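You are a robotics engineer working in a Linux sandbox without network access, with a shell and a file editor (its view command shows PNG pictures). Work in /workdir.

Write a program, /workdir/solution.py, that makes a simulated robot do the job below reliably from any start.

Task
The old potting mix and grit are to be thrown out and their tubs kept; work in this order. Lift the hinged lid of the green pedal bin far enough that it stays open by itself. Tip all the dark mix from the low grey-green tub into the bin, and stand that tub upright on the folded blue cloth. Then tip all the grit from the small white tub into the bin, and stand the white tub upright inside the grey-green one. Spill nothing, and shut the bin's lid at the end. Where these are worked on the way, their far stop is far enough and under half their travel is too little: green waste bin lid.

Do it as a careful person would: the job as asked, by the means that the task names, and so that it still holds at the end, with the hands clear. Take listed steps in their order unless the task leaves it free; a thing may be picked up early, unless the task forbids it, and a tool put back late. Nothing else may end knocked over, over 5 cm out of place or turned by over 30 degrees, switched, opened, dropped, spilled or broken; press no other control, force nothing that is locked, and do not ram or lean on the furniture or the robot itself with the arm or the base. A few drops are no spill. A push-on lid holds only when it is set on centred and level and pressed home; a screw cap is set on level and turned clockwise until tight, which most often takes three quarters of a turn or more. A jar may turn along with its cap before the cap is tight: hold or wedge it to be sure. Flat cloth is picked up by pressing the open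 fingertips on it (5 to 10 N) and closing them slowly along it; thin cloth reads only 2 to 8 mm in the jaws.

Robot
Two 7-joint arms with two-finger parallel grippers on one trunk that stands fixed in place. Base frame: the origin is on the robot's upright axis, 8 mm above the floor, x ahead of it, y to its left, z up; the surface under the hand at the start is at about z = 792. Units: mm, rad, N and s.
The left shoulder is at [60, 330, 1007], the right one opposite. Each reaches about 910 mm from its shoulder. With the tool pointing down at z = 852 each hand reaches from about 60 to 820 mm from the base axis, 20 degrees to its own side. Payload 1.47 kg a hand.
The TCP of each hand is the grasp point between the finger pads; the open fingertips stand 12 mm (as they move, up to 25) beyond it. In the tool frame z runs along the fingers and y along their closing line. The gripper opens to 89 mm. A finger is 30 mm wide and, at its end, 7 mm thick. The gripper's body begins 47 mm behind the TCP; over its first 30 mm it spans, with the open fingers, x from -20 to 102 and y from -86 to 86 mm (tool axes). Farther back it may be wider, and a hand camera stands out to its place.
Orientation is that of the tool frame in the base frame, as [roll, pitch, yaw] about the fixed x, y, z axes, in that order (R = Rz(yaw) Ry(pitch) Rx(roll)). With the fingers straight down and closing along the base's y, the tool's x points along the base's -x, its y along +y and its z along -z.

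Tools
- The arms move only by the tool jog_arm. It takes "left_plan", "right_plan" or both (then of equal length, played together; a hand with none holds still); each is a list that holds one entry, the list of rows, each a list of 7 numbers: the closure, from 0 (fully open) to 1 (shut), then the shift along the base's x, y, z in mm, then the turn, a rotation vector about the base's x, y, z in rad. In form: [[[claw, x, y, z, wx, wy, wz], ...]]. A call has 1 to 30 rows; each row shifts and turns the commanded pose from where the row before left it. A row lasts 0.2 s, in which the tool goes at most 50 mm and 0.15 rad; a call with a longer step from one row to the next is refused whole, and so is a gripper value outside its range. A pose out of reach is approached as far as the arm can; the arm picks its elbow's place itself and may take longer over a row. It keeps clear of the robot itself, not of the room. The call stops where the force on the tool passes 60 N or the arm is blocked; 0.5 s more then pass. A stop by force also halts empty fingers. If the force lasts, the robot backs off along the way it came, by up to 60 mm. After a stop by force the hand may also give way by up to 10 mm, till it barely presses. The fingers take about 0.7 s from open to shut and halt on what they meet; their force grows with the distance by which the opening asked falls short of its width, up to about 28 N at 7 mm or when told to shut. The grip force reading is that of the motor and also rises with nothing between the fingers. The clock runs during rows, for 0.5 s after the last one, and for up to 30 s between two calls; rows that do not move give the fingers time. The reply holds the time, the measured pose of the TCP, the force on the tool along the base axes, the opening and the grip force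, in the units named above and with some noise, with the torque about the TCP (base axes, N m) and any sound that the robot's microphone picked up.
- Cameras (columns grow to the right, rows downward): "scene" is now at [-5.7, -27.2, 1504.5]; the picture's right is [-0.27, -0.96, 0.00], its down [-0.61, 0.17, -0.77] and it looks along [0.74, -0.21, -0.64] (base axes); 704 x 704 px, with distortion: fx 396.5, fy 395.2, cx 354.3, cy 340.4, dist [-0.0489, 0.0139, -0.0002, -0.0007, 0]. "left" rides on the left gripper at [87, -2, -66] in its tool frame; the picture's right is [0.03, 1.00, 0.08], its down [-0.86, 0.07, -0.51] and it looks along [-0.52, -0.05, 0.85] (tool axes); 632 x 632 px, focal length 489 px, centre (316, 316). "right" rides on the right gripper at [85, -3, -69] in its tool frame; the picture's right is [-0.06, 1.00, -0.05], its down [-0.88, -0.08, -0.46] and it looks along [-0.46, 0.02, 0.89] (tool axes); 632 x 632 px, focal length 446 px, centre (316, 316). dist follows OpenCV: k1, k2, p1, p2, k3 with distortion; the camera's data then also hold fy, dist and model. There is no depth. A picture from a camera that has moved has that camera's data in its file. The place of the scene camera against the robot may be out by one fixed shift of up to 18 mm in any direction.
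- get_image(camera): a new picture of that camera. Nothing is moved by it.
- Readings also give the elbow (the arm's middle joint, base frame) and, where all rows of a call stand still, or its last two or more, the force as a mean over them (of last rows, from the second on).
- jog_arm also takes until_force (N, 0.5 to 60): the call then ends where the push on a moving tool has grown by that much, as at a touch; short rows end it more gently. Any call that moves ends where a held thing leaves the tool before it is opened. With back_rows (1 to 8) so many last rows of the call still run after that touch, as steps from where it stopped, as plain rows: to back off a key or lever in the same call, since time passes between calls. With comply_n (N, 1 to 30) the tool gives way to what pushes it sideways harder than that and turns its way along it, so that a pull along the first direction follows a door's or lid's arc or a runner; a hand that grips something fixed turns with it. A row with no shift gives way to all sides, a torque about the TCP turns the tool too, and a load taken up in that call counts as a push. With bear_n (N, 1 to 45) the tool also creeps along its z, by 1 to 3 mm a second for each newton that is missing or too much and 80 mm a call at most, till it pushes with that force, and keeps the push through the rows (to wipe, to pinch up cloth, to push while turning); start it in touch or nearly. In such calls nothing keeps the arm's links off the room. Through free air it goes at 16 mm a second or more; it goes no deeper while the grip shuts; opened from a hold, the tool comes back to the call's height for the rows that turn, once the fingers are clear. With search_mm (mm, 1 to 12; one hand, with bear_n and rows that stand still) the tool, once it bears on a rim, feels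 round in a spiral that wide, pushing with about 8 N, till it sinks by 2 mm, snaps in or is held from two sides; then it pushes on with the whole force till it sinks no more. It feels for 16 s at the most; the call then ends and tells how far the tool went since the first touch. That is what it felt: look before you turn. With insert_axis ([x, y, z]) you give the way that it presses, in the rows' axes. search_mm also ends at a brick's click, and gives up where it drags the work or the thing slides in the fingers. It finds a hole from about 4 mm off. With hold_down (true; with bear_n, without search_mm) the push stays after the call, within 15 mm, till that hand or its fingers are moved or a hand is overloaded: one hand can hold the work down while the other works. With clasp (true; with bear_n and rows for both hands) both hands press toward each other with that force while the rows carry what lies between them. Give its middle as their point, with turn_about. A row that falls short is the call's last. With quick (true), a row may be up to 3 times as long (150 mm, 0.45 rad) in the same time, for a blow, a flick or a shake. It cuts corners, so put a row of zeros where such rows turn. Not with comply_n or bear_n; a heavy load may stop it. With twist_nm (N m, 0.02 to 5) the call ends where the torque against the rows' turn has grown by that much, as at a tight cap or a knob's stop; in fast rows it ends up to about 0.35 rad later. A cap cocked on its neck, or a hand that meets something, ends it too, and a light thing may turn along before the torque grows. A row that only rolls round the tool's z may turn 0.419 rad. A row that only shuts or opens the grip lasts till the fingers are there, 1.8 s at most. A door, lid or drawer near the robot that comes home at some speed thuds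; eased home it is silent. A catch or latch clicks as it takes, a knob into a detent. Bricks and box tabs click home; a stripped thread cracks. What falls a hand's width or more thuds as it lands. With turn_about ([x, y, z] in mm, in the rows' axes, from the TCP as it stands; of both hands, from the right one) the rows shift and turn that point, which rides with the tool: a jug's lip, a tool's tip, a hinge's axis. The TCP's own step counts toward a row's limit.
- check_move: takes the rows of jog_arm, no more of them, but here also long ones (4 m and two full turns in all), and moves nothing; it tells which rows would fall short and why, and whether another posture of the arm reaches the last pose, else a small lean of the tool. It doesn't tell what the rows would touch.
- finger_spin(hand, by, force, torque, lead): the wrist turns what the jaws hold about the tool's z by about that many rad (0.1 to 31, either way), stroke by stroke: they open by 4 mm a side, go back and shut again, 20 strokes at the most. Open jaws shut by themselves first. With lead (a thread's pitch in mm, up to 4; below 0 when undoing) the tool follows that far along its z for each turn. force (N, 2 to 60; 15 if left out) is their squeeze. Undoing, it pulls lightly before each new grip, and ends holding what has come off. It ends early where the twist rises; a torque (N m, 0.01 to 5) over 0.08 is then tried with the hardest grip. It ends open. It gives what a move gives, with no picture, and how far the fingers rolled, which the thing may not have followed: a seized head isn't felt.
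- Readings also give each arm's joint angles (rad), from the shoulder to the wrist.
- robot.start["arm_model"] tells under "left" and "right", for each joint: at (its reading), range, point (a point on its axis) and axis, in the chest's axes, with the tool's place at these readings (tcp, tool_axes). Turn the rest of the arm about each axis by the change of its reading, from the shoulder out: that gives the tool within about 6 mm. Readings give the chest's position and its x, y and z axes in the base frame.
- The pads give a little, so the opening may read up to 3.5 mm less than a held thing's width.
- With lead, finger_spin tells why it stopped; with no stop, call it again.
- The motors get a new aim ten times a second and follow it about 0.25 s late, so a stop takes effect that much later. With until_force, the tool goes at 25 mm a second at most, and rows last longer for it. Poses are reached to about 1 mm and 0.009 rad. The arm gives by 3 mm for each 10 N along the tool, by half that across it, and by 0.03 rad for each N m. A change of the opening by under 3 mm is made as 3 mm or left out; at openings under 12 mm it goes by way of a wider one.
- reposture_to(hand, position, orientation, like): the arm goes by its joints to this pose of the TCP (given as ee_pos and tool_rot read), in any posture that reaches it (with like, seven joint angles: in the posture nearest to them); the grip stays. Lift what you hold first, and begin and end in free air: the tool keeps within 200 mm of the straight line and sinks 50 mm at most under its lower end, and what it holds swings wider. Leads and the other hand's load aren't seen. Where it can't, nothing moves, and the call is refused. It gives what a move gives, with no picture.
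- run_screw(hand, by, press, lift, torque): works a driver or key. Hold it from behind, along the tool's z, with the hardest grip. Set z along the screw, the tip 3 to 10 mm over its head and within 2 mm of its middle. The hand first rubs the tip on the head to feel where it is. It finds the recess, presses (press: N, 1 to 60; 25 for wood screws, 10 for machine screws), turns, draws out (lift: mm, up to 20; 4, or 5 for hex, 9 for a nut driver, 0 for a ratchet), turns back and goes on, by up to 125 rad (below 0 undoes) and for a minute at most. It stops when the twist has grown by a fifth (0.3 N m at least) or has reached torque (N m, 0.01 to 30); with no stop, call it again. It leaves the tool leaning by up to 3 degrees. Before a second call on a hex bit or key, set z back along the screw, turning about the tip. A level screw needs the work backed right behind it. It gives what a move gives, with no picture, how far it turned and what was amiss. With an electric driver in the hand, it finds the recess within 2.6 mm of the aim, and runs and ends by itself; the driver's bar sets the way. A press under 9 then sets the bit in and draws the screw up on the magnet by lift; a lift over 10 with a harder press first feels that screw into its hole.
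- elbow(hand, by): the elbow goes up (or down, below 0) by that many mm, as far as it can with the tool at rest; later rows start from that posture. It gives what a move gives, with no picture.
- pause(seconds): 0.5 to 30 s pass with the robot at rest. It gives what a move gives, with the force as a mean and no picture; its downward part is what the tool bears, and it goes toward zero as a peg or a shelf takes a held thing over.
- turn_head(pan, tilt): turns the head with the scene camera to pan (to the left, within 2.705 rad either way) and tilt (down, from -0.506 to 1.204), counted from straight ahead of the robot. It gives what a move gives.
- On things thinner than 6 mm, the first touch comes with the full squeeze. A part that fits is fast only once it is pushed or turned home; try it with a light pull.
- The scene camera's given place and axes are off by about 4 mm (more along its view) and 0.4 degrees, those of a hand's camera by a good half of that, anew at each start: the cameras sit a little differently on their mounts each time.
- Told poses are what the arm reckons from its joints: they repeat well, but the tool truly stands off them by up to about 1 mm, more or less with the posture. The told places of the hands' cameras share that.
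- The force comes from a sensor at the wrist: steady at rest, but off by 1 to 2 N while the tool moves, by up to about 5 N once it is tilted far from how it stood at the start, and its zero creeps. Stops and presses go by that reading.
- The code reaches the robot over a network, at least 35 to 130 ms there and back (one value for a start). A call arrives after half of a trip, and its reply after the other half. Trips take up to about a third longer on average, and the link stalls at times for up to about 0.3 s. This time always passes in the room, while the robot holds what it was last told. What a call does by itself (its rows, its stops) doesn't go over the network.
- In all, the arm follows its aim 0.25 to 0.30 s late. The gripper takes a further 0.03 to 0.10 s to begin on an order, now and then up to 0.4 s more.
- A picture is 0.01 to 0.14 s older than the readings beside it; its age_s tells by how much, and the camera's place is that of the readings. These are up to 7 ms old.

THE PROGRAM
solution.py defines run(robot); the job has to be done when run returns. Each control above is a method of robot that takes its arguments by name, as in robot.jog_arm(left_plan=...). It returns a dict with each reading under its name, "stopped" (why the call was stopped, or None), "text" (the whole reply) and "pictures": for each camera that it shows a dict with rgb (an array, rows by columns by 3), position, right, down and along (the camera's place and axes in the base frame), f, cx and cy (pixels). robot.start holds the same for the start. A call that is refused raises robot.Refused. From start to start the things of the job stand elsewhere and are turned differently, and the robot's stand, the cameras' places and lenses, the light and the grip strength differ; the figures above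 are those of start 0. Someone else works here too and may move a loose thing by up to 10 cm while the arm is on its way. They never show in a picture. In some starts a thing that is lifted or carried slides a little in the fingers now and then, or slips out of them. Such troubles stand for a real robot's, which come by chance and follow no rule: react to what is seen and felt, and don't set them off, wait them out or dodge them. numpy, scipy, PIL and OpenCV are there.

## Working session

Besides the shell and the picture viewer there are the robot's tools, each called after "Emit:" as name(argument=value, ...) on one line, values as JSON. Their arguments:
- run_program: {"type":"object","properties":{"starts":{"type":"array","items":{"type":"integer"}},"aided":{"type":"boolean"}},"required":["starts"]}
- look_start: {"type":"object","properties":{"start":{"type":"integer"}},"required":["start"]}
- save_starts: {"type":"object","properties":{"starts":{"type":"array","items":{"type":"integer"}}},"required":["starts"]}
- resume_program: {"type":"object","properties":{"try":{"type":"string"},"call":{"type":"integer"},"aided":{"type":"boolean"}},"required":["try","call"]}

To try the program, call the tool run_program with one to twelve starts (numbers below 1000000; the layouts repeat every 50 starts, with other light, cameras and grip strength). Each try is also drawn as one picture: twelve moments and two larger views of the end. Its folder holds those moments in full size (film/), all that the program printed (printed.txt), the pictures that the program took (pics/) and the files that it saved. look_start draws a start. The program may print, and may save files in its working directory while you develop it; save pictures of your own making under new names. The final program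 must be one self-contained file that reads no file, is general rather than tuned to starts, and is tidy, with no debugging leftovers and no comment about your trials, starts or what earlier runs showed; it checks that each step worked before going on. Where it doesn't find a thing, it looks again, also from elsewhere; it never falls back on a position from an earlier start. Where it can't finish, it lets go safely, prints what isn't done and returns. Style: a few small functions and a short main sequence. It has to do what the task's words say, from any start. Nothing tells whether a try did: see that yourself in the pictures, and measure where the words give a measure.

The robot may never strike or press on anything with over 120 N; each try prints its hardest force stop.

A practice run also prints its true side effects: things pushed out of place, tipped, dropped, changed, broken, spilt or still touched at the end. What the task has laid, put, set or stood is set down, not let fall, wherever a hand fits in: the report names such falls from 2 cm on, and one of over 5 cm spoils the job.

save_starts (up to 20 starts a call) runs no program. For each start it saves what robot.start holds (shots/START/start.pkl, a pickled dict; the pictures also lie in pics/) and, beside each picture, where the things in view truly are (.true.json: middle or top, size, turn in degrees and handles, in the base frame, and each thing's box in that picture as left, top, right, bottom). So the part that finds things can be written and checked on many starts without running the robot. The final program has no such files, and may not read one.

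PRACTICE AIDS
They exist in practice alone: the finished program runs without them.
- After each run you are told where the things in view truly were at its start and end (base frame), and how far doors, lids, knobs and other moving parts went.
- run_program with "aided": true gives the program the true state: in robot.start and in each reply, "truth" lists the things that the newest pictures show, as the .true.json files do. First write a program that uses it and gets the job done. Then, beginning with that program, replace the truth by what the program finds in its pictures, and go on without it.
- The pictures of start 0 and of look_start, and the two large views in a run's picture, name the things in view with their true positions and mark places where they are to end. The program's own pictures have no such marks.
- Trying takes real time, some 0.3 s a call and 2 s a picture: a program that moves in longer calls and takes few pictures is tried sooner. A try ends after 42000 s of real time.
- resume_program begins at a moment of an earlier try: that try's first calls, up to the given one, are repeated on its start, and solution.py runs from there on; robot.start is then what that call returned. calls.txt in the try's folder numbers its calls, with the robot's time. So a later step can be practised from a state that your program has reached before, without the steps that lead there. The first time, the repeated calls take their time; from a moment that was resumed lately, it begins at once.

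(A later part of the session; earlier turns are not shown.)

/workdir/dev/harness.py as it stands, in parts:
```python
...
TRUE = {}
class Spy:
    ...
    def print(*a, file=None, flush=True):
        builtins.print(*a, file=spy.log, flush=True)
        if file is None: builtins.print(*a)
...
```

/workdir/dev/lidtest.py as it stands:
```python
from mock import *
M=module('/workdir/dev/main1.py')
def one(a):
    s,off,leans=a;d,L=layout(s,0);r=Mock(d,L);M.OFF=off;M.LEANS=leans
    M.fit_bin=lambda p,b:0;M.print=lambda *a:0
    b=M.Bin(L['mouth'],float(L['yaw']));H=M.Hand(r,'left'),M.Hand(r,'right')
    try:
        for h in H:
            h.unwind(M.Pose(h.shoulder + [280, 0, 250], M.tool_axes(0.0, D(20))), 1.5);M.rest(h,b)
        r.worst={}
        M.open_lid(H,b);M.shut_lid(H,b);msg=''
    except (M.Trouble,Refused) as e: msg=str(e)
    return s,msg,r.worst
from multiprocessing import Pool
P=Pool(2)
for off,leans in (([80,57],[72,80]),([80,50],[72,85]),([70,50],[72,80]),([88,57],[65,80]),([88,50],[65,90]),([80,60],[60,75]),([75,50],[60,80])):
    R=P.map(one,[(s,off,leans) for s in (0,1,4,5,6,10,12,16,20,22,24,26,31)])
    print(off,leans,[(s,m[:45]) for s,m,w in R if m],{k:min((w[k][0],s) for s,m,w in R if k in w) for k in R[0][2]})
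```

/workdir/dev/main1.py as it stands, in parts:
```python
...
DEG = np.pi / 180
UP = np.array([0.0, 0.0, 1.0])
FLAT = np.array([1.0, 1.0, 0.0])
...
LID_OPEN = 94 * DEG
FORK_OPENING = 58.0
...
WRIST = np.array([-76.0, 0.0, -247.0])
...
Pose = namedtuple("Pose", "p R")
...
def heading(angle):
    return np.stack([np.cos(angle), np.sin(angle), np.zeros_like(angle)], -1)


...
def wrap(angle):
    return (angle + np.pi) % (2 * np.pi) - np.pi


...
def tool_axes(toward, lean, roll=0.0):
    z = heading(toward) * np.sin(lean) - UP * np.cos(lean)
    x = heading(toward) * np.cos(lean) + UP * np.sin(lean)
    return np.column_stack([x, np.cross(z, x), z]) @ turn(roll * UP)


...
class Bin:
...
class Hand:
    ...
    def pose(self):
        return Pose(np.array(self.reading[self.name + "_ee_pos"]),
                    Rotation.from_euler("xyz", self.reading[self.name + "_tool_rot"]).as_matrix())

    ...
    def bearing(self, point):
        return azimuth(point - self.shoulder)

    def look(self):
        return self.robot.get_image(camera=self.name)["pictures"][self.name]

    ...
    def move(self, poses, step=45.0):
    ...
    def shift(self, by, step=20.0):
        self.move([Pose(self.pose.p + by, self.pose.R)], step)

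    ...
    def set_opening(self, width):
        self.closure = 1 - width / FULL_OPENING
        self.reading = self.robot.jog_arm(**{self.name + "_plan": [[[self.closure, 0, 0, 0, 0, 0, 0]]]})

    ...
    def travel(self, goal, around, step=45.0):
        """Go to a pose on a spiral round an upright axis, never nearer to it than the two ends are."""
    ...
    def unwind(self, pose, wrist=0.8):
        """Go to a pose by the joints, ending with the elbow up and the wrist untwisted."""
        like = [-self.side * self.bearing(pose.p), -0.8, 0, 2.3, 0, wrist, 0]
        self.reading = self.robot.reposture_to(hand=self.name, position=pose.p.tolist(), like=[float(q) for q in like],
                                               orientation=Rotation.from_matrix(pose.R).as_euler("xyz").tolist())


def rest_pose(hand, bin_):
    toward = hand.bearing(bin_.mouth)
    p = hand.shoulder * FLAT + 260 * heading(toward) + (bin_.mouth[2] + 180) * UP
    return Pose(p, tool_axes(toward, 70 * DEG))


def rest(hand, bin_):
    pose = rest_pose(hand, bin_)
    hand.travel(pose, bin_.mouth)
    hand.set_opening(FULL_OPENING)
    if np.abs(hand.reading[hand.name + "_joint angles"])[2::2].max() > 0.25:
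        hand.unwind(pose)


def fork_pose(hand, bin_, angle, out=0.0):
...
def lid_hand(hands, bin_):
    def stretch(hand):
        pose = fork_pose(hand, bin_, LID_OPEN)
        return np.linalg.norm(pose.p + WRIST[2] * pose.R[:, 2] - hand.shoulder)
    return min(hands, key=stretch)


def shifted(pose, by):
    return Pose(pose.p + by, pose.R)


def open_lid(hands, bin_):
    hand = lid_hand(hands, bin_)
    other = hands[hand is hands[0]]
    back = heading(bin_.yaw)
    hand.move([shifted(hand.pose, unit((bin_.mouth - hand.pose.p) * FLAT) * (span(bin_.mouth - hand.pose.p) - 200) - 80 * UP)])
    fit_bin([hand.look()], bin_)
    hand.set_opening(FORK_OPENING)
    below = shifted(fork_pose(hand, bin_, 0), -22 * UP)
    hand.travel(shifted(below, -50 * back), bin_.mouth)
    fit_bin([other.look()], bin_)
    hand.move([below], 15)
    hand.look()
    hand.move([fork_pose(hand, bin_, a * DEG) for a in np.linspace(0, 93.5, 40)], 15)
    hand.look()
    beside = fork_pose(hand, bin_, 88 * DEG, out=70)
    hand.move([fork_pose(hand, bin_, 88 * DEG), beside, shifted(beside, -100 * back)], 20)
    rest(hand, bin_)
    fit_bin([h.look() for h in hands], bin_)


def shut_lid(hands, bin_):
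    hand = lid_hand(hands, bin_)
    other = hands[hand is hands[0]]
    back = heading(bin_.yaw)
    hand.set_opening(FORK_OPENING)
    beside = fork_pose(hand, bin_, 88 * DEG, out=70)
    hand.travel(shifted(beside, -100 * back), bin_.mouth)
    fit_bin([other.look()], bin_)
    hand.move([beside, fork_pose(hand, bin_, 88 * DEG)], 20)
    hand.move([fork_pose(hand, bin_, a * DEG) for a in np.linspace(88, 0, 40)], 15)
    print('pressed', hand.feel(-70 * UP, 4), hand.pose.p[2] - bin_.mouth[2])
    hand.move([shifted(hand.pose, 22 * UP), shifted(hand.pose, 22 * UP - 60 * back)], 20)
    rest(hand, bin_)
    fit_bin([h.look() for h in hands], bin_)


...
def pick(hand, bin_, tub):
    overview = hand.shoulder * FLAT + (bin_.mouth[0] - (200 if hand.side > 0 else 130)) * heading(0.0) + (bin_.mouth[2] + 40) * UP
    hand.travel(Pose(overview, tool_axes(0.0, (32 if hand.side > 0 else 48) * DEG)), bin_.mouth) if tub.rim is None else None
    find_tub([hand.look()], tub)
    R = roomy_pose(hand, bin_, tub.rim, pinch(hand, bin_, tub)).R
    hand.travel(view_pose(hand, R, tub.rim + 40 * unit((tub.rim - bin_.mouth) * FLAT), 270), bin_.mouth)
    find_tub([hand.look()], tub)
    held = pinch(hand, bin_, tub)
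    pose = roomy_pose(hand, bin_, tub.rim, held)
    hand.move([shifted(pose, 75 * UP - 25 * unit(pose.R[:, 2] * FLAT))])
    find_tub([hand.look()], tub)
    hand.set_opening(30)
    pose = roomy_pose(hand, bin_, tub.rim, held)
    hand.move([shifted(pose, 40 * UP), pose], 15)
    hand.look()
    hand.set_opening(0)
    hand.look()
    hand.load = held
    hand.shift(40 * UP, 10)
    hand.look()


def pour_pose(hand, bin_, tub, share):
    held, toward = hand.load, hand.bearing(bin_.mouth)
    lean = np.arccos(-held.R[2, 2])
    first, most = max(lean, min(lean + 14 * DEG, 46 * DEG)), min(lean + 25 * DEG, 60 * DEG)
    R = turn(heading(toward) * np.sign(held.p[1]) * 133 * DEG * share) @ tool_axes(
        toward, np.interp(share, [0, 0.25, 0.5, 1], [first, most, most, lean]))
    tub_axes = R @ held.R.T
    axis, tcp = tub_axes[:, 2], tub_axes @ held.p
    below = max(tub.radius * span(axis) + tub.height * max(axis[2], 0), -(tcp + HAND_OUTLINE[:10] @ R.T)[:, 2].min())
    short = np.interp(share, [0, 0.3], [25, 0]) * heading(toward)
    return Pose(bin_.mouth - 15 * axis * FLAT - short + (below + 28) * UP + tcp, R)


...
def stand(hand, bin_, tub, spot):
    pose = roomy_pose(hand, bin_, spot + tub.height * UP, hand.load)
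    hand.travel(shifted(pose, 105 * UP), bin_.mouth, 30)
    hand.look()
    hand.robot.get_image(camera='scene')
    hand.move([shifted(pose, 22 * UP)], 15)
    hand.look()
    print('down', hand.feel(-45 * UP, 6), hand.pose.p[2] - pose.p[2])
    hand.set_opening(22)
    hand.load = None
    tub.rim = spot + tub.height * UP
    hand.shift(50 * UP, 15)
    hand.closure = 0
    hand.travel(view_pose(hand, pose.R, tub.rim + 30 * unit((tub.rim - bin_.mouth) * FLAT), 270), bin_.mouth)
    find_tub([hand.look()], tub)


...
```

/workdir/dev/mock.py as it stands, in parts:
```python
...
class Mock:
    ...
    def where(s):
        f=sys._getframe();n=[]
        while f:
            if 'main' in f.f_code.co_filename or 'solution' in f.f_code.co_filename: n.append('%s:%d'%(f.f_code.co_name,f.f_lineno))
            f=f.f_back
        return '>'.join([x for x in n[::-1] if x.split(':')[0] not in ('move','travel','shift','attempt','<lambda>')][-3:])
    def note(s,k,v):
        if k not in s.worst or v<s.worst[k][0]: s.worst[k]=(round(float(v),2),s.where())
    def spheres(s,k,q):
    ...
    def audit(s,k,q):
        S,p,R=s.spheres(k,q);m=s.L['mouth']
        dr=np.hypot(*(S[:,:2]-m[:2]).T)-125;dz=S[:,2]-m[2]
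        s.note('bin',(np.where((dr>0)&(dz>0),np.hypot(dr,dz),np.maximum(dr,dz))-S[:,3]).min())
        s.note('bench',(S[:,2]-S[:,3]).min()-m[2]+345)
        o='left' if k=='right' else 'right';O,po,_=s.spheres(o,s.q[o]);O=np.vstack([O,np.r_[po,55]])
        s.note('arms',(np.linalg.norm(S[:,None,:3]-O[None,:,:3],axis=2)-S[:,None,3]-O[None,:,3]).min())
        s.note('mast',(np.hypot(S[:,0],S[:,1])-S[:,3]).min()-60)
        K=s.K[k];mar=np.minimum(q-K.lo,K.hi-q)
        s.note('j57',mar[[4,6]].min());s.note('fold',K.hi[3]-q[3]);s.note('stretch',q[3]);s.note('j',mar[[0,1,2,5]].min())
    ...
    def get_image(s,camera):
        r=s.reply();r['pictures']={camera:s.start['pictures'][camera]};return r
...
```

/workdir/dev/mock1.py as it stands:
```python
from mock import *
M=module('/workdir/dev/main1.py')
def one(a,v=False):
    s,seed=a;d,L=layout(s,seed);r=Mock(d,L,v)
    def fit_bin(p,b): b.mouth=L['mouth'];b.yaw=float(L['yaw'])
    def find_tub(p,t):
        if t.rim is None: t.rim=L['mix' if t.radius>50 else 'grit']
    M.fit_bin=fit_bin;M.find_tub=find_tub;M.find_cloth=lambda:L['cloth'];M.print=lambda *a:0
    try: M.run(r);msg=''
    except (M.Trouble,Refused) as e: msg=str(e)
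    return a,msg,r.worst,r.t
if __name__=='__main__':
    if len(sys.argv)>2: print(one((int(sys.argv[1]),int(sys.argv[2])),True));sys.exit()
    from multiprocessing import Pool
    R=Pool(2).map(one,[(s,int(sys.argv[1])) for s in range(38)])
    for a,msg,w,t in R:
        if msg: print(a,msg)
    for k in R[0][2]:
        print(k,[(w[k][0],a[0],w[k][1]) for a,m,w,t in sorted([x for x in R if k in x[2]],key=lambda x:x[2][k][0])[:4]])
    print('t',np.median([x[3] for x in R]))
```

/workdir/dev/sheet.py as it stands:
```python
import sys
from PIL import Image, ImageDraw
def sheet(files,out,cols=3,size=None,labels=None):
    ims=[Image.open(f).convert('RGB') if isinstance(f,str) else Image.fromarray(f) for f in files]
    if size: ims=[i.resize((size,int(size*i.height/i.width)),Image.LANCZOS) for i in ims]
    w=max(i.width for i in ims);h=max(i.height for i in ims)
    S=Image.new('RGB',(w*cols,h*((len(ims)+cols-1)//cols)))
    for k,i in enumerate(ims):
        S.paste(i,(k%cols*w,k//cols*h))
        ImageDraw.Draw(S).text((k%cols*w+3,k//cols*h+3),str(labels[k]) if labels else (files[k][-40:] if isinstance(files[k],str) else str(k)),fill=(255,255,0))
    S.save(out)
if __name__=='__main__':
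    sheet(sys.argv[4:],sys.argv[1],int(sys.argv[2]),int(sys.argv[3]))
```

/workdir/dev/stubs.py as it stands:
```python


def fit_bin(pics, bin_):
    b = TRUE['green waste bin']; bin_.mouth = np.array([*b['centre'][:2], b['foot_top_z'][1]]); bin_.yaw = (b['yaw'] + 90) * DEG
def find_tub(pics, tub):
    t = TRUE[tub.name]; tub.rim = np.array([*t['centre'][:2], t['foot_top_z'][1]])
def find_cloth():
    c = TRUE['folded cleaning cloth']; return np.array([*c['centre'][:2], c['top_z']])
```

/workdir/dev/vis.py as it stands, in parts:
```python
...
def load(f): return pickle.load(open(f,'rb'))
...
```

View /workdir/runs/007_start20/film.png

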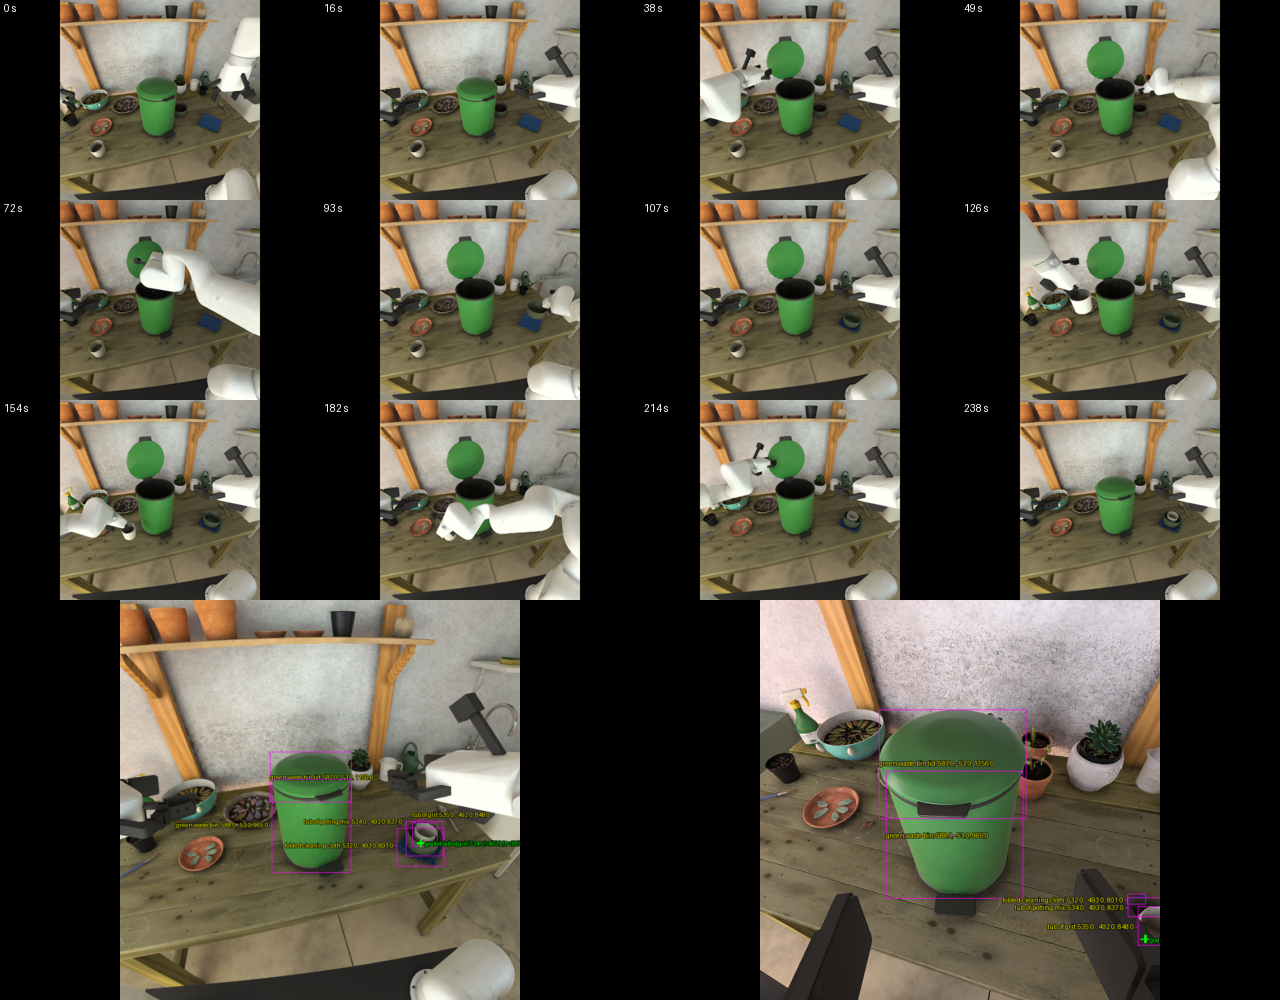

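```bash
cd /workdir && for s in 0 1 4; do echo == $s; grep -B1 '\* green waste bin' runs/007_start$s/log.txt | grep -v '^--' | cut -c1-150 | tail -n +4; done
cd dev; cat > e4.py <<'E'

def run(robot):
    hands = left, right = Hand(robot, "left"), Hand(robot, "right")
    bin_ = Bin(None, None)
    fit_bin([], bin_)
    for hand in hands:
        hand.unwind(Pose(hand.shoulder + [280, 0, 250], tool_axes(0.0, 20 * DEG)), 1.5)
        rest(hand, bin_)
    hand = lid_hand(hands, bin_)
    other = hands[hand is hands[0]]
    back = heading(bin_.yaw)
    hand.set_opening(FORK_OPENING)
    below = shifted(fork_pose(hand, bin_, 0), -22 * UP)
    hand.travel(shifted(below, -50 * back), bin_.mouth)
    hand.move([below], 15)
    hand.look()
    for a in np.arange(0,40,2.):
        hand.move([fork_pose(hand, bin_, a * DEG)], 15)
        print(a, TRUE['green waste bin lid']['now'], TRUE['green waste bin']['centre'],TRUE['green waste bin']['yaw'],TRUE['green waste bin']['tilt'],hand.reading[hand.name+'_force'])
        if a in (4,8,10,12,16,30): hand.look();other.look()
E
cat main1.py stubs.py e4.py harness.py > ../solution.py
```

```text
== 0
25 t32 open_lid:212 L [ 618.   77. 1287.] q [ 1.96 -0.81 -1.24  1.93 -0.33  0.21 -1.09] F [-0.1  2.1 -1.6] w 58.0  
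       * green waste bin lid [60.5]
27 t36 open_lid:212 L [ 694.   91. 1277.] q [ 2.16 -0.67 -1.5   1.8  -0.02 -0.   -0.69] F [ 1.3  2.3 -2.8] w 58.0  
       * green waste bin lid [94.]
187 t223 shut_lid:229 L [ 496.   26. 1251.] q [ 1.83 -0.92 -1.03  2.2  -0.51  0.28 -1.45] F [ 1.4  3.  -3.1] w 58.0  
       * green waste bin [565. -28. 964.   0.]
       * green waste bin lid [23.7]
189 t226 shut_lid:229 L [ 412.  -38. 1173.] q [ 1.76 -0.75 -1.    2.48 -0.7  -0.04 -1.52] F [-0.5  0.5 -2.9] w 58.0  
       * green waste bin lid [1.3]
== 1
24 t32 open_lid:212 R [ 764.  -38. 1300.] q [ 2.66 -0.86 -1.72  1.2  -0.42  0.38 -1.1 ] F [-1.6 -0.5  1.3] w 58.0  
       * green waste bin lid [59.2]
26 t35 open_lid:212 R [ 840.  -57. 1289.] q [ 2.96 -0.93 -2.04  0.86 -0.3   0.3  -0.54] F [-0.6 -0.8  1.7] w 58.0  
       * green waste bin lid [92.8]
185 t213 shut_lid:229 R [ 648.   19. 1264.] q [ 2.39 -0.7  -1.54  1.65 -0.08  0.32 -1.84] F [-1.3 -1.1  0.4] w 58.0  
       * green waste bin [719.  68. 977.   0.]
       * green waste bin lid [24.]
187 t216 shut_lid:229 R [ 568.   87. 1186.] q [ 2.38 -0.65 -1.53  1.97 -0.22  0.03 -2.04] F [-2.6 -0.1  0.4] w 58.0  
       * green waste bin lid [1.4]
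== 4
24 t30 open_lid:212 R [ 688.   26. 1301.] q [ 2.57 -0.75 -1.65  1.48 -0.43  0.24 -0.99] F [ 1.4  2.8 -1.5] w 58.0  
       * green waste bin lid [59.1]
26 t33 open_lid:212 R [ 765.   12. 1290.] q [ 2.86 -0.73 -2.03  1.26 -0.21  0.1  -0.47] F [ 2.6  2.6 -1.5] w 58.0  
       * green waste bin lid [93.4]
182 t207 shut_lid:229 R [ 570.   74. 1265.] q [ 2.37 -0.77 -1.39  1.8  -0.5   0.26 -1.46] F [ 0.9  2.8 -2. ] w 58.0  
       * green waste bin lid [23.9]
184 t210 shut_lid:229 R [ 486.  137. 1187.] q [ 2.4  -0.61 -1.49  2.06 -0.68 -0.04 -1.54] F [ 1.5  2.7 -2.3] w 58.0  
       * green waste bin lid [1.4]
```

Emit:
run_program(starts=[20], aided=true)

```text
start 20: the program ran to its end; ended at 46 s after 67 calls; force stops 0; side effects: bin lid is still touched; picture: runs/008_start20/film.png
truly, at the start (base frame, mm): green waste bin lid middle [572.0, -61.0, 1156.0], turned to -0.0 degrees (shut 0.0, open 94.0); tub of potting mix middle [696.0, -264.0, 824.0], turned -174.0 degrees; green waste bin middle [573.0, -61.0, 965.0], turned -65.0 degrees; folded cleaning cloth middle [532.0, -494.0, 802.0]; tub of grit middle [382.0, 350.0, 830.0], turned -173.0 degrees; soil tub top [696.0, -264.0, 797.0], turned -174.0 degrees
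truly, at the end (base frame, mm): green waste bin lid middle [613.0, -41.0, 1225.0], turned to 34.6 degrees (shut 0.0, open 94.0); tub of potting mix middle [696.0, -264.0, 824.0], turned -174.0 degrees; green waste bin middle [585.0, -51.0, 965.0], turned -70.0 degrees; folded cleaning cloth middle [532.0, -494.0, 802.0]; tub of grit middle [382.0, 350.0, 830.0], turned -173.0 degrees; soil tub top [696.0, -264.0, 797.0], turned -174.0 degrees
truly, parts that move: green waste bin lid turns from 0 (shut) to 94 (open) degrees: -0 at the start, -0 to 34.6 on the way, 34.6 at the end; green waste bin pedal turns from 0 (shut) to 6 (open) degrees: -0 at the start, -0 to -0 on the way, -0 at the end
0.0 1.4 [573.0, -61.0, 965.0] -65.0 0 [-0.7, 0.7, -0.8]
2.0 3.5 [573.0, -61.0, 965.0] -65.0 0 [-1.6, -0.6, -0.5]
4.0 5.5 [573.0, -61.0, 965.0] -65.0 0 [0.5, -1.4, -0.9]
6.0 7.3 [573.0, -61.0, 965.0] -65.0 0 [-0.8, 0.3, -0.2]
8.0 9.1 [573.0, -61.0, 965.0] -65.0 0 [-0.6, 0.0, -0.3]
10.0 11.0 [573.0, -61.0, 965.0] -65.0 0 [-1.3, -1.6, -0.5]
12.0 12.8 [579.0, -56.0, 965.0] -67.0 0 [-1.0, -0.9, -0.6]
14.0 14.6 [585.0, -53.0, 965.0] -69.0 0 [0.1, 0.5, -0.4]
16.0 16.0 [585.0, -53.0, 965.0] -69.0 0 [0.2, -1.0, -0.9]
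18.0 18.2 [585.0, -52.0, 965.0] -69.0 0 [-0.2, -1.6, -0.8]
20.0 19.5 [585.0, -52.0, 965.0] -69.0 0 [0.0, -1.3, -0.5]
22.0 21.5 [585.0, -51.0, 965.0] -69.0 0 [0.4, 0.4, -0.8]
24.0 22.5 [585.0, -51.0, 965.0] -69.0 0 [-1.1, -0.2, -0.2]
26.0 24.4 [585.0, -51.0, 965.0] -70.0 0 [0.2, -1.0, -1.0]
28.0 26.0 [585.0, -51.0, 965.0] -70.0 0 [-0.6, -1.1, -0.3]
30.0 27.7 [585.0, -51.0, 965.0] -70.0 0 [-0.1, -1.0, -0.8]
32.0 29.5 [585.0, -51.0, 965.0] -70.0 0 [-0.6, -0.3, -0.1]
34.0 30.8 [585.0, -51.0, 965.0] -70.0 0 [-0.4, -1.0, -0.5]
36.0 33.0 [585.0, -51.0, 965.0] -70.0 0 [-0.3, -1.4, -0.6]
38.0 34.6 [585.0, -51.0, 965.0] -70.0 0 [-0.5, -0.2, 0.0]
```

```bash
cd /workdir && ls runs/008_start20/pics/*.png | tail -14 | head -12 | xargs python3 dev/sheet.py /tmp/a.png 4 480
```

```text
(no output)
```

View /tmp/a.png

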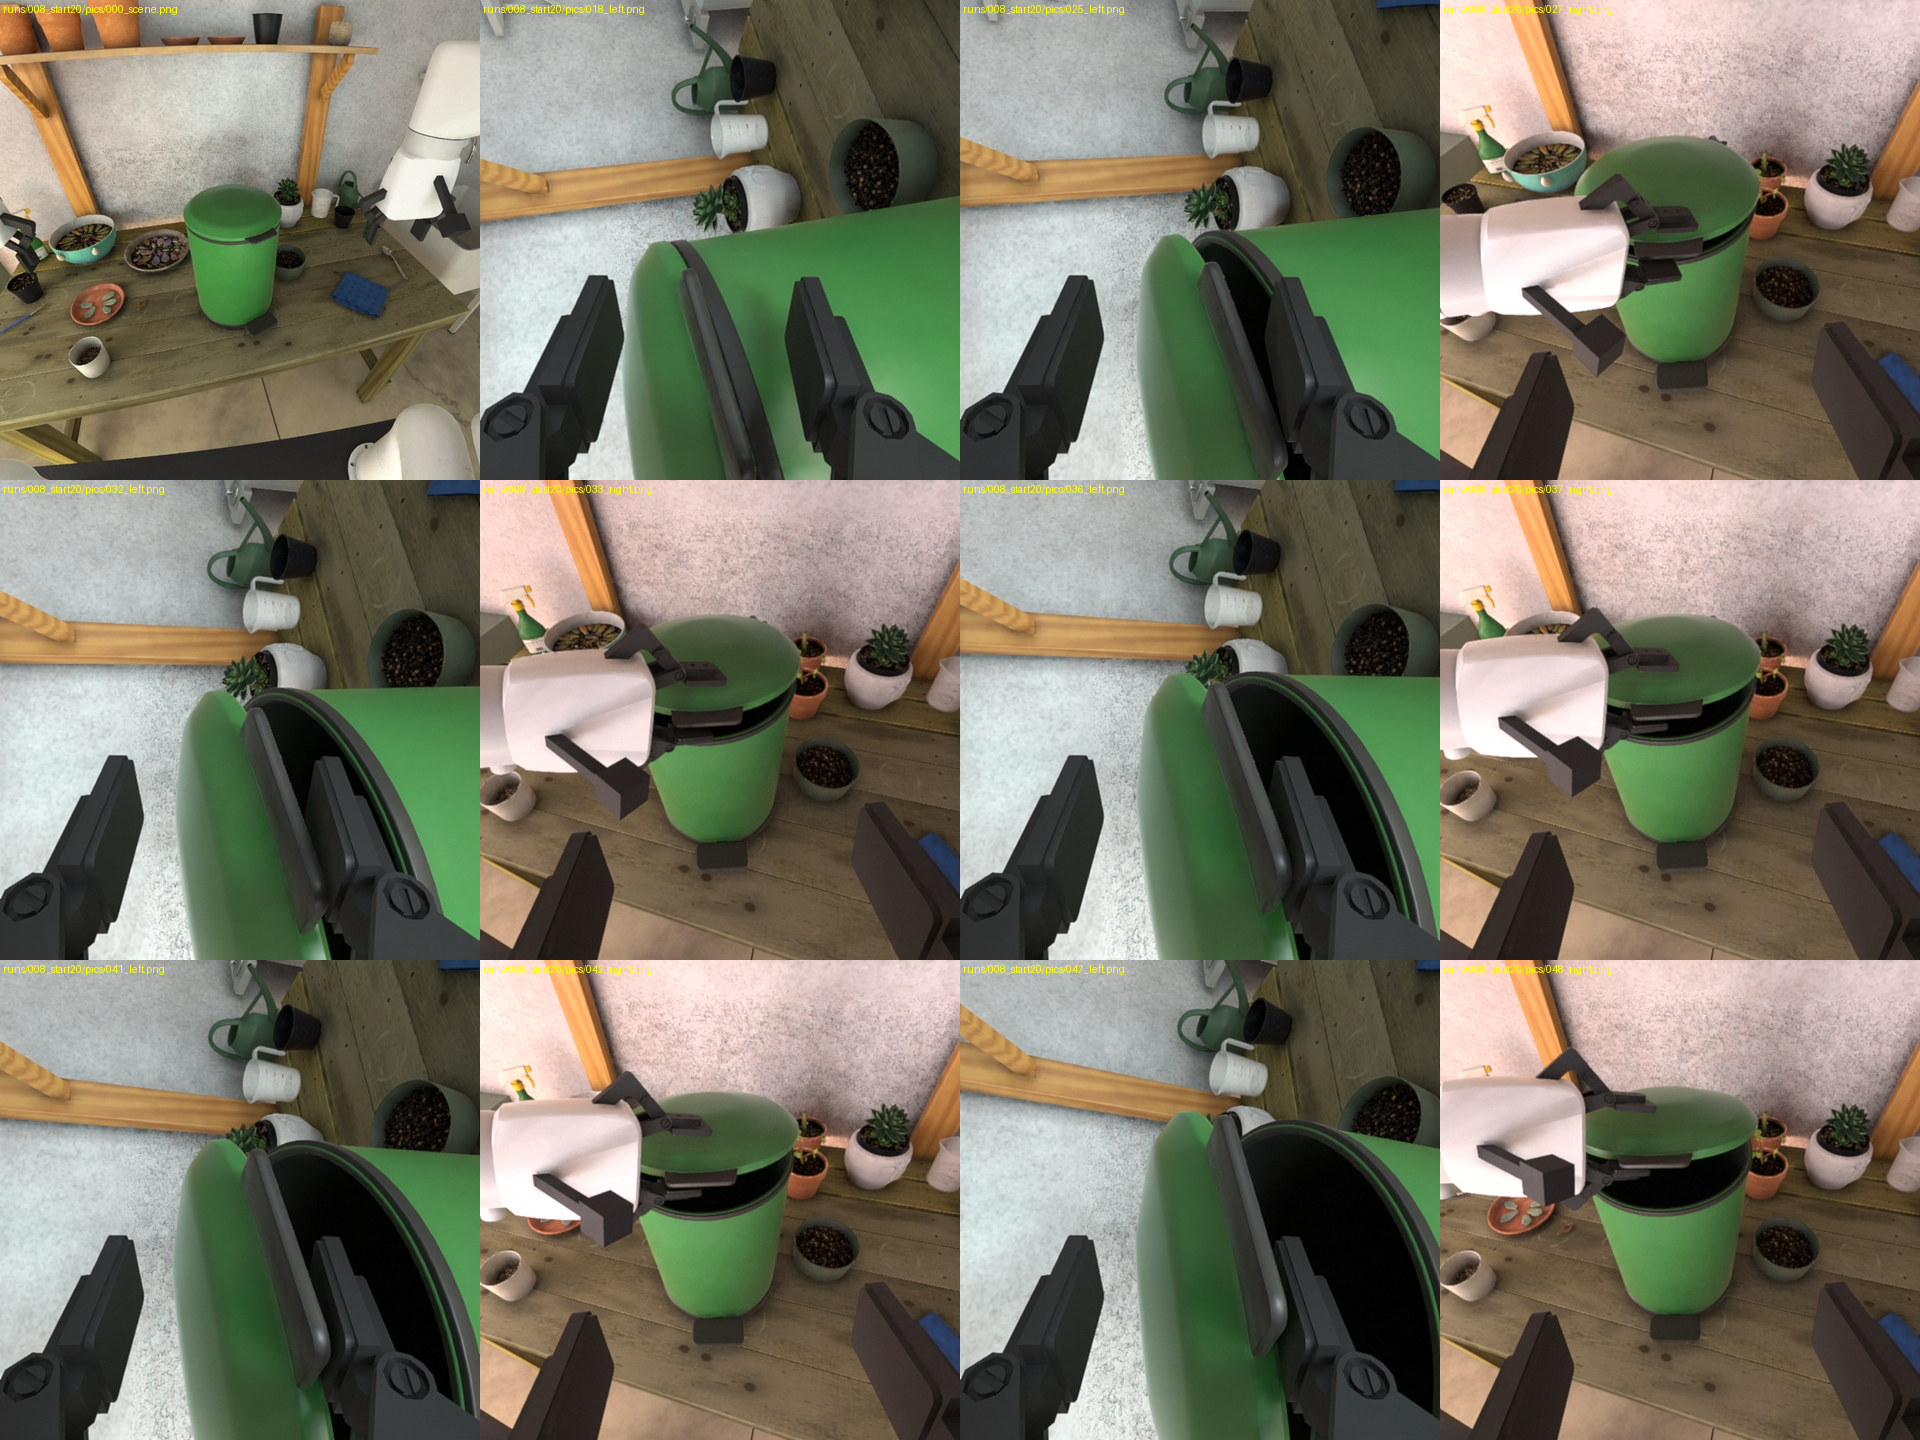

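```bash
cd /workdir && cat >> dev/vis.py <<'E'
def shots(run):
    from PIL import Image
    S=load(run+'/shots.pkl');F=sorted([f for f in glob.glob(run+'/pics/*.png') if not f.split('/')[-1].startswith('000')],key=lambda f:int(f.split('/')[-1].split('_')[0]))
    for s,f in zip(S,F):
        assert s['cam'] in f;s['rgb']=np.array(Image.open(f).convert('RGB'));s['file']=f
    return S[:len(F)]
E
cat > dev/show.py <<'E'
from vis import *
S=shots(sys.argv[1]);idx=eval(sys.argv[4]) if len(sys.argv)>4 else range(len(S))
sheet([S[i]['rgb'] for i in idx],'/tmp/a.png',int(sys.argv[2]),int(sys.argv[3]),['%d %s %s'%(i,S[i]['cam'],S[i]['tag']) for i in idx])
E
python3 dev/show.py runs/007_start4 9 220
```

```text
(no output)
```

View /tmp/a.png

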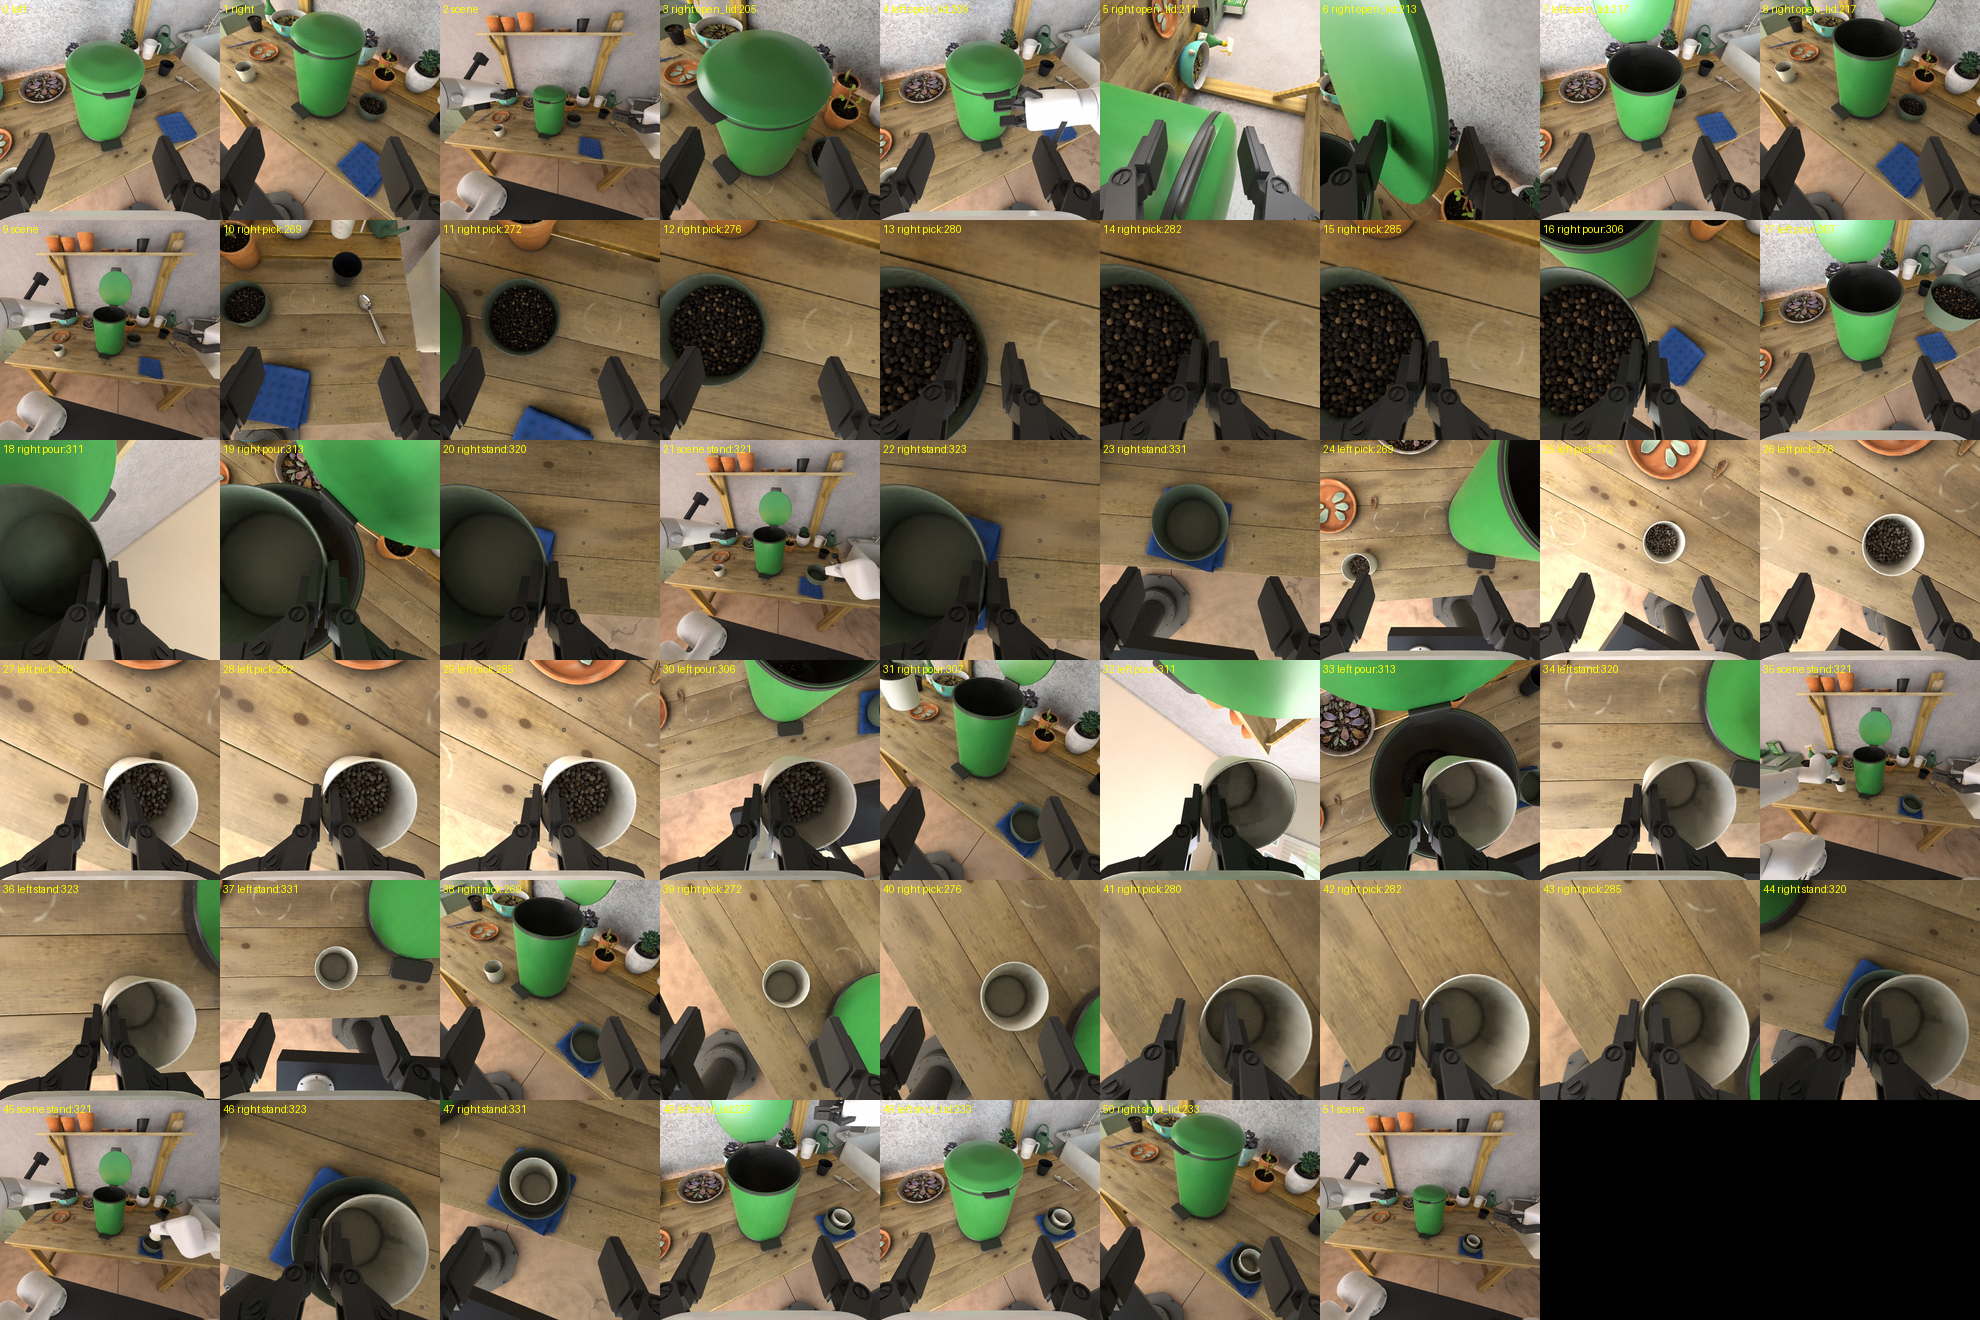

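```bash
cd /workdir/dev && python3 - <<'E'
s=open('main1.py').read()
a=s.index('def open_lid');b=s.index('def shut_lid')
s=s[:a]+'''def push_pose(hand, bin_, angle, lever=262.0):
    lid = bin_.lid(angle)
    tip = lid.p + lever * lid.R[:, 0]
    toward = bin_.yaw + np.clip(wrap(hand.bearing(tip) - bin_.yaw), -50 * DEG, 50 * DEG)
    R = tool_axes(toward, np.interp(angle / DEG, [0, 94], [74, 98]) * DEG)
    return Pose(tip - R @ [15, 0, 23], R)


def stretch(hand, pose):
    return np.linalg.norm(pose.p + pose.R @ WRIST - hand.shoulder)


def open_lid(hands, bin_):
    def cost(hand):
        shut, up = push_pose(hand, bin_, 0), push_pose(hand, bin_, LID_OPEN)
        return 3 * max(0, stretch(hand, up) - 610) + abs(wrap(hand.bearing(shut.p) - bin_.yaw)) / DEG + max(0, 230 - stretch(hand, shut))
    hand = min(hands, key=cost)
    other = hands[hand is hands[0]]
    below = shifted(push_pose(hand, bin_, 0), -20 * UP)
    hand.closure = 1.0
    hand.travel(shifted(below, 90 * UP - 70 * below.R[:, 2]), bin_.mouth)
    fit_bin([hand.look()], bin_)
    hand.move([shifted(below, -50 * below.R[:, 2] * FLAT)])
    fit_bin([hand.look(), other.look()], bin_)
    hand.move([below], 15)
    hand.look()
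    arc = [push_pose(hand, bin_, a * DEG) for a in np.linspace(0, 92.5, 30)]
    hand.move([p for p in arc if stretch(hand, p) < 640], 20)
    if stretch(hand, arc[-1]) >= 640:
        print('second push')
        hand.shift(-40 * heading(bin_.yaw))
        hand.move([push_pose(hand, bin_, a * DEG, 150) for a in (72, 91)], 20)
    hand.shift(-80 * hand.pose.R[:, 2], 40)
    rest(hand, bin_)
    fit_bin([h.look() for h in hands], bin_)


'''+s[b:]
s=s.replace("    hand.robot.get_image(camera='scene')\n","    hand.robot.get_image(camera='left' if hand.name == 'right' else 'right'); hand.robot.get_image(camera='scene')\n")
s=s.replace("    hand.set_opening(0)\n    hand.look()\n","    hand.set_opening(0)\n")
open('main1.py','w').write(s)
s=open('mock.py').read()
s=s.replace("s.note('bin',(np.where((dr>0)&(dz>0),np.hypot(dr,dz),np.maximum(dr,dz))-S[:,3]).min())","c=np.where((dr>0)&(dz>0),np.hypot(dr,dz),np.maximum(dr,dz))-S[:,3];s.note('bin',c.min(),'#%d'%c.argmin())")
s=s.replace("def note(s,k,v):","def note(s,k,v,x=''):").replace("round(float(v),2),s.where())","round(float(v),2),s.where()+x)")
open('mock.py','w').write(s)
E
python3 mock1.py 0 | cut -c1-330; sed -i 's/^for off,leans in.*/for off,leans in (([72,50],[72,82]),):/; s/for s in (0,1,4.*)\])/for s in range(38)])/' lidtest.py; python3 lidtest.py
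```

```text
bin [(-20.27, 1, 'run:360>open_lid:231#13'), (6.72, 3, 'run:367>pour:325#7'), (6.72, 11, 'run:367>pour:325#7'), (6.72, 13, 'run:367>pour:325#7')]
bench [(80.11, 1, 'run:362>pick:296'), (88.93, 26, 'run:362>pick:298>set_opening:137'), (89.4, 27, 'run:362>pick:298>set_opening:137'), (89.71, 6, 'run:362>pick:298>set_opening:137')]
arms [(5.75, 13, 'run:363>pour:328'), (7.83, 10, 'run:363>pour:328'), (16.53, 36, 'run:363>pour:328'), (16.8, 31, 'run:363>pour:328')]
mast [(14.46, 10, 'run:367>pour:325'), (32.34, 33, 'run:373>stand:335'), (46.6, 0, 'run:373>stand:335'), (48.24, 11, 'run:373>stand:335')]
j57 [(0.42, 20, 'run:375>shut_lid:247>feel:130'), (0.46, 0, 'run:356>unwind:159'), (0.46, 1, 'run:356>unwind:159'), (0.46, 2, 'run:356>unwind:159')]
fold [(0.05, 20, 'run:360>open_lid:222'), (0.05, 36, 'run:360>open_lid:222'), (0.06, 21, 'run:360>open_lid:222'), (0.09, 11, 'run:373>stand:335')]
stretch [(0.77, 1, 'run:360>open_lid:227'), (1.06, 15, 'run:360>open_lid:227'), (1.11, 10, 'run:360>open_lid:227'), (1.13, 24, 'run:363>pour:324')]
j [(0.07, 1, 'run:375>shut_lid:246'), (0.11, 0, 'run:373>stand:335'), (0.16, 16, 'run:373>stand:335'), (0.19, 4, 'run:375>shut_lid:245')]
jump [(-0.48, 1, 'run:364>stand:346'), (-0.28, 14, 'run:375>shut_lid:248'), (-0.17, 19, 'run:360>open_lid:233>rest:171'), (-0.15, 10, 'run:360>open_lid:232')]
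unwind [(-0.74, 1, 'run:365>rest:174>unwind:159'), (-0.63, 14, 'shut_lid:249>rest:174>unwind:159'), (-0.56, 0, 'run:365>rest:174>unwind:159'), (-0.56, 8, 'run:365>rest:174>unwind:159')]
t 193.89999999999793
[72, 50] [72, 82] [] {'jump': (-0.31, 14), 'bin': (-20.27, 1), 'bench': (142.1, 10), 'arms': (46.19, 20), 'mast': (84.01, 14), 'j57': (0.37, 20), 'fold': (0.05, 20), 'stretch': (0.77, 1), 'j': (0.11, 1)}
```

```bash
cd /workdir/dev && sed -i 's/\[first, most, most, lean\]/[first, most, most, first]/; s/a \* DEG, 150) for a in (72, 91)/a * DEG, 200) for a in (76, 92)/; s/\[0, 94\], \[74, 98\]/[0, 94], [72, 94]/; s/max(0, 230 - stretch(hand, shut))/max(0, 260 - stretch(hand, shut))/; s/hand.shoulder \* FLAT + 260 \* heading(toward)/hand.shoulder * FLAT + 230 * heading(toward)/' main1.py; python3 mock1.py 0 | cut -c1-330; python3 mock1.py 1 | cut -c1-330;  cat main1.py stubs.py harness.py > ../solution.py
```

```text
(36, 0) would fall short 127 run:360>open_lid:233>rest:171 q=[-2.24  1.47  3.05  2.51 -0.29  0.9   0.23]
bin [(20.12, 3, 'run:367>pour:325#7'), (20.12, 11, 'run:367>pour:325#7'), (20.12, 13, 'run:367>pour:325#7'), (20.12, 15, 'run:367>pour:325#7')]
bench [(80.11, 1, 'run:362>pick:296'), (88.93, 26, 'run:362>pick:298>set_opening:137'), (89.4, 27, 'run:362>pick:298>set_opening:137'), (89.71, 6, 'run:362>pick:298>set_opening:137')]
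arms [(15.25, 10, 'run:370>pick:288'), (20.55, 13, 'run:370>pick:288'), (20.99, 31, 'run:370>pick:288'), (22.47, 21, 'run:370>pick:288')]
mast [(18.45, 10, 'run:370>pick:288'), (31.89, 11, 'run:373>stand:335'), (32.34, 33, 'run:373>stand:335'), (40.72, 13, 'run:370>pick:288')]
j57 [(0.43, 20, 'run:375>shut_lid:247>feel:130'), (0.46, 0, 'run:356>unwind:159'), (0.46, 1, 'run:356>unwind:159'), (0.46, 2, 'run:356>unwind:159')]
fold [(0.09, 20, 'run:360>open_lid:222'), (0.1, 9, 'run:373>stand:335'), (0.1, 11, 'run:373>stand:335'), (0.11, 3, 'run:373>stand:335')]
stretch [(0.75, 1, 'run:360>open_lid:227'), (1.05, 15, 'run:360>open_lid:227'), (1.1, 10, 'run:360>open_lid:227'), (1.1, 21, 'run:360>open_lid:227')]
j [(0.03, 36, 'run:360>open_lid:227'), (0.06, 1, 'run:375>shut_lid:245'), (0.1, 0, 'run:373>stand:335'), (0.16, 16, 'run:373>stand:335')]
jump [(-0.49, 1, 'run:364>stand:346'), (-0.42, 21, 'run:360>open_lid:227'), (-0.27, 14, 'run:375>shut_lid:248'), (-0.24, 36, 'run:360>open_lid:227')]
unwind [(-0.71, 1, 'run:365>rest:174>unwind:159'), (-0.67, 21, 'open_lid:233>rest:174>unwind:159'), (-0.58, 14, 'shut_lid:249>rest:174>unwind:159'), (-0.53, 20, 'shut_lid:249>rest:174>unwind:159')]
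t 193.59999999999798
(4, 1) would fall short 5 run:375>shut_lid:248 q=[ 3.05 -0.06 -2.03  2.17  0.31 -0.33 -1.9 ]
(31, 1) would fall short 50 run:375>shut_lid:249>rest:171 q=[ 2.34  0.93 -3.05  2.03 -1.91 -1.66  2.04]
bin [(20.12, 2, 'run:367>pour:325#7'), (20.12, 3, 'run:367>pour:325#7'), (20.12, 10, 'run:367>pour:325#7'), (20.12, 11, 'run:367>pour:325#7')]
bench [(88.81, 1, 'run:362>pick:296'), (88.93, 26, 'run:362>pick:298>set_opening:137'), (89.4, 27, 'run:362>pick:298>set_opening:137'), (89.71, 6, 'run:362>pick:298>set_opening:137')]
arms [(15.25, 10, 'run:370>pick:288'), (20.6, 13, 'run:370>pick:288'), (20.99, 31, 'run:370>pick:288'), (22.47, 21, 'run:370>pick:288')]
mast [(-43.78, 20, 'run:363>pour:325'), (22.29, 10, 'run:370>pick:288'), (31.31, 34, 'run:373>stand:335'), (31.94, 11, 'run:373>stand:335')]
j57 [(0.32, 35, 'run:375>shut_lid:247>feel:130'), (0.46, 0, 'run:356>unwind:159'), (0.46, 1, 'run:356>unwind:159'), (0.46, 2, 'run:356>unwind:159')]
fold [(0.1, 9, 'run:373>stand:335'), (0.1, 11, 'run:373>stand:335'), (0.1, 32, 'run:373>stand:335'), (0.11, 0, 'run:360>open_lid:222')]
stretch [(0.87, 1, 'run:360>open_lid:227'), (1.02, 13, 'run:360>open_lid:227'), (1.11, 29, 'run:360>open_lid:227'), (1.12, 15, 'run:360>open_lid:227')]
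j [(0.0, 4, 'run:375>shut_lid:247>feel:130'), (0.01, 31, 'run:375>shut_lid:247>feel:130'), (0.16, 16, 'run:373>stand:335'), (0.23, 11, 'run:373>stand:335')]
jump [(-0.27, 1, 'run:360>open_lid:233>rest:171'), (-0.2, 4, 'run:375>shut_lid:243'), (-0.19, 7, 'run:360>open_lid:232'), (-0.17, 21, 'run:360>open_lid:232')]
unwind [(-0.56, 35, 'shut_lid:249>rest:174>unwind:159'), (-0.49, 5, 'run:365>rest:174>unwind:159'), (-0.49, 33, 'run:365>rest:174>unwind:159'), (-0.46, 23, 'run:365>rest:174>unwind:159')]
t 194.499999999998
```

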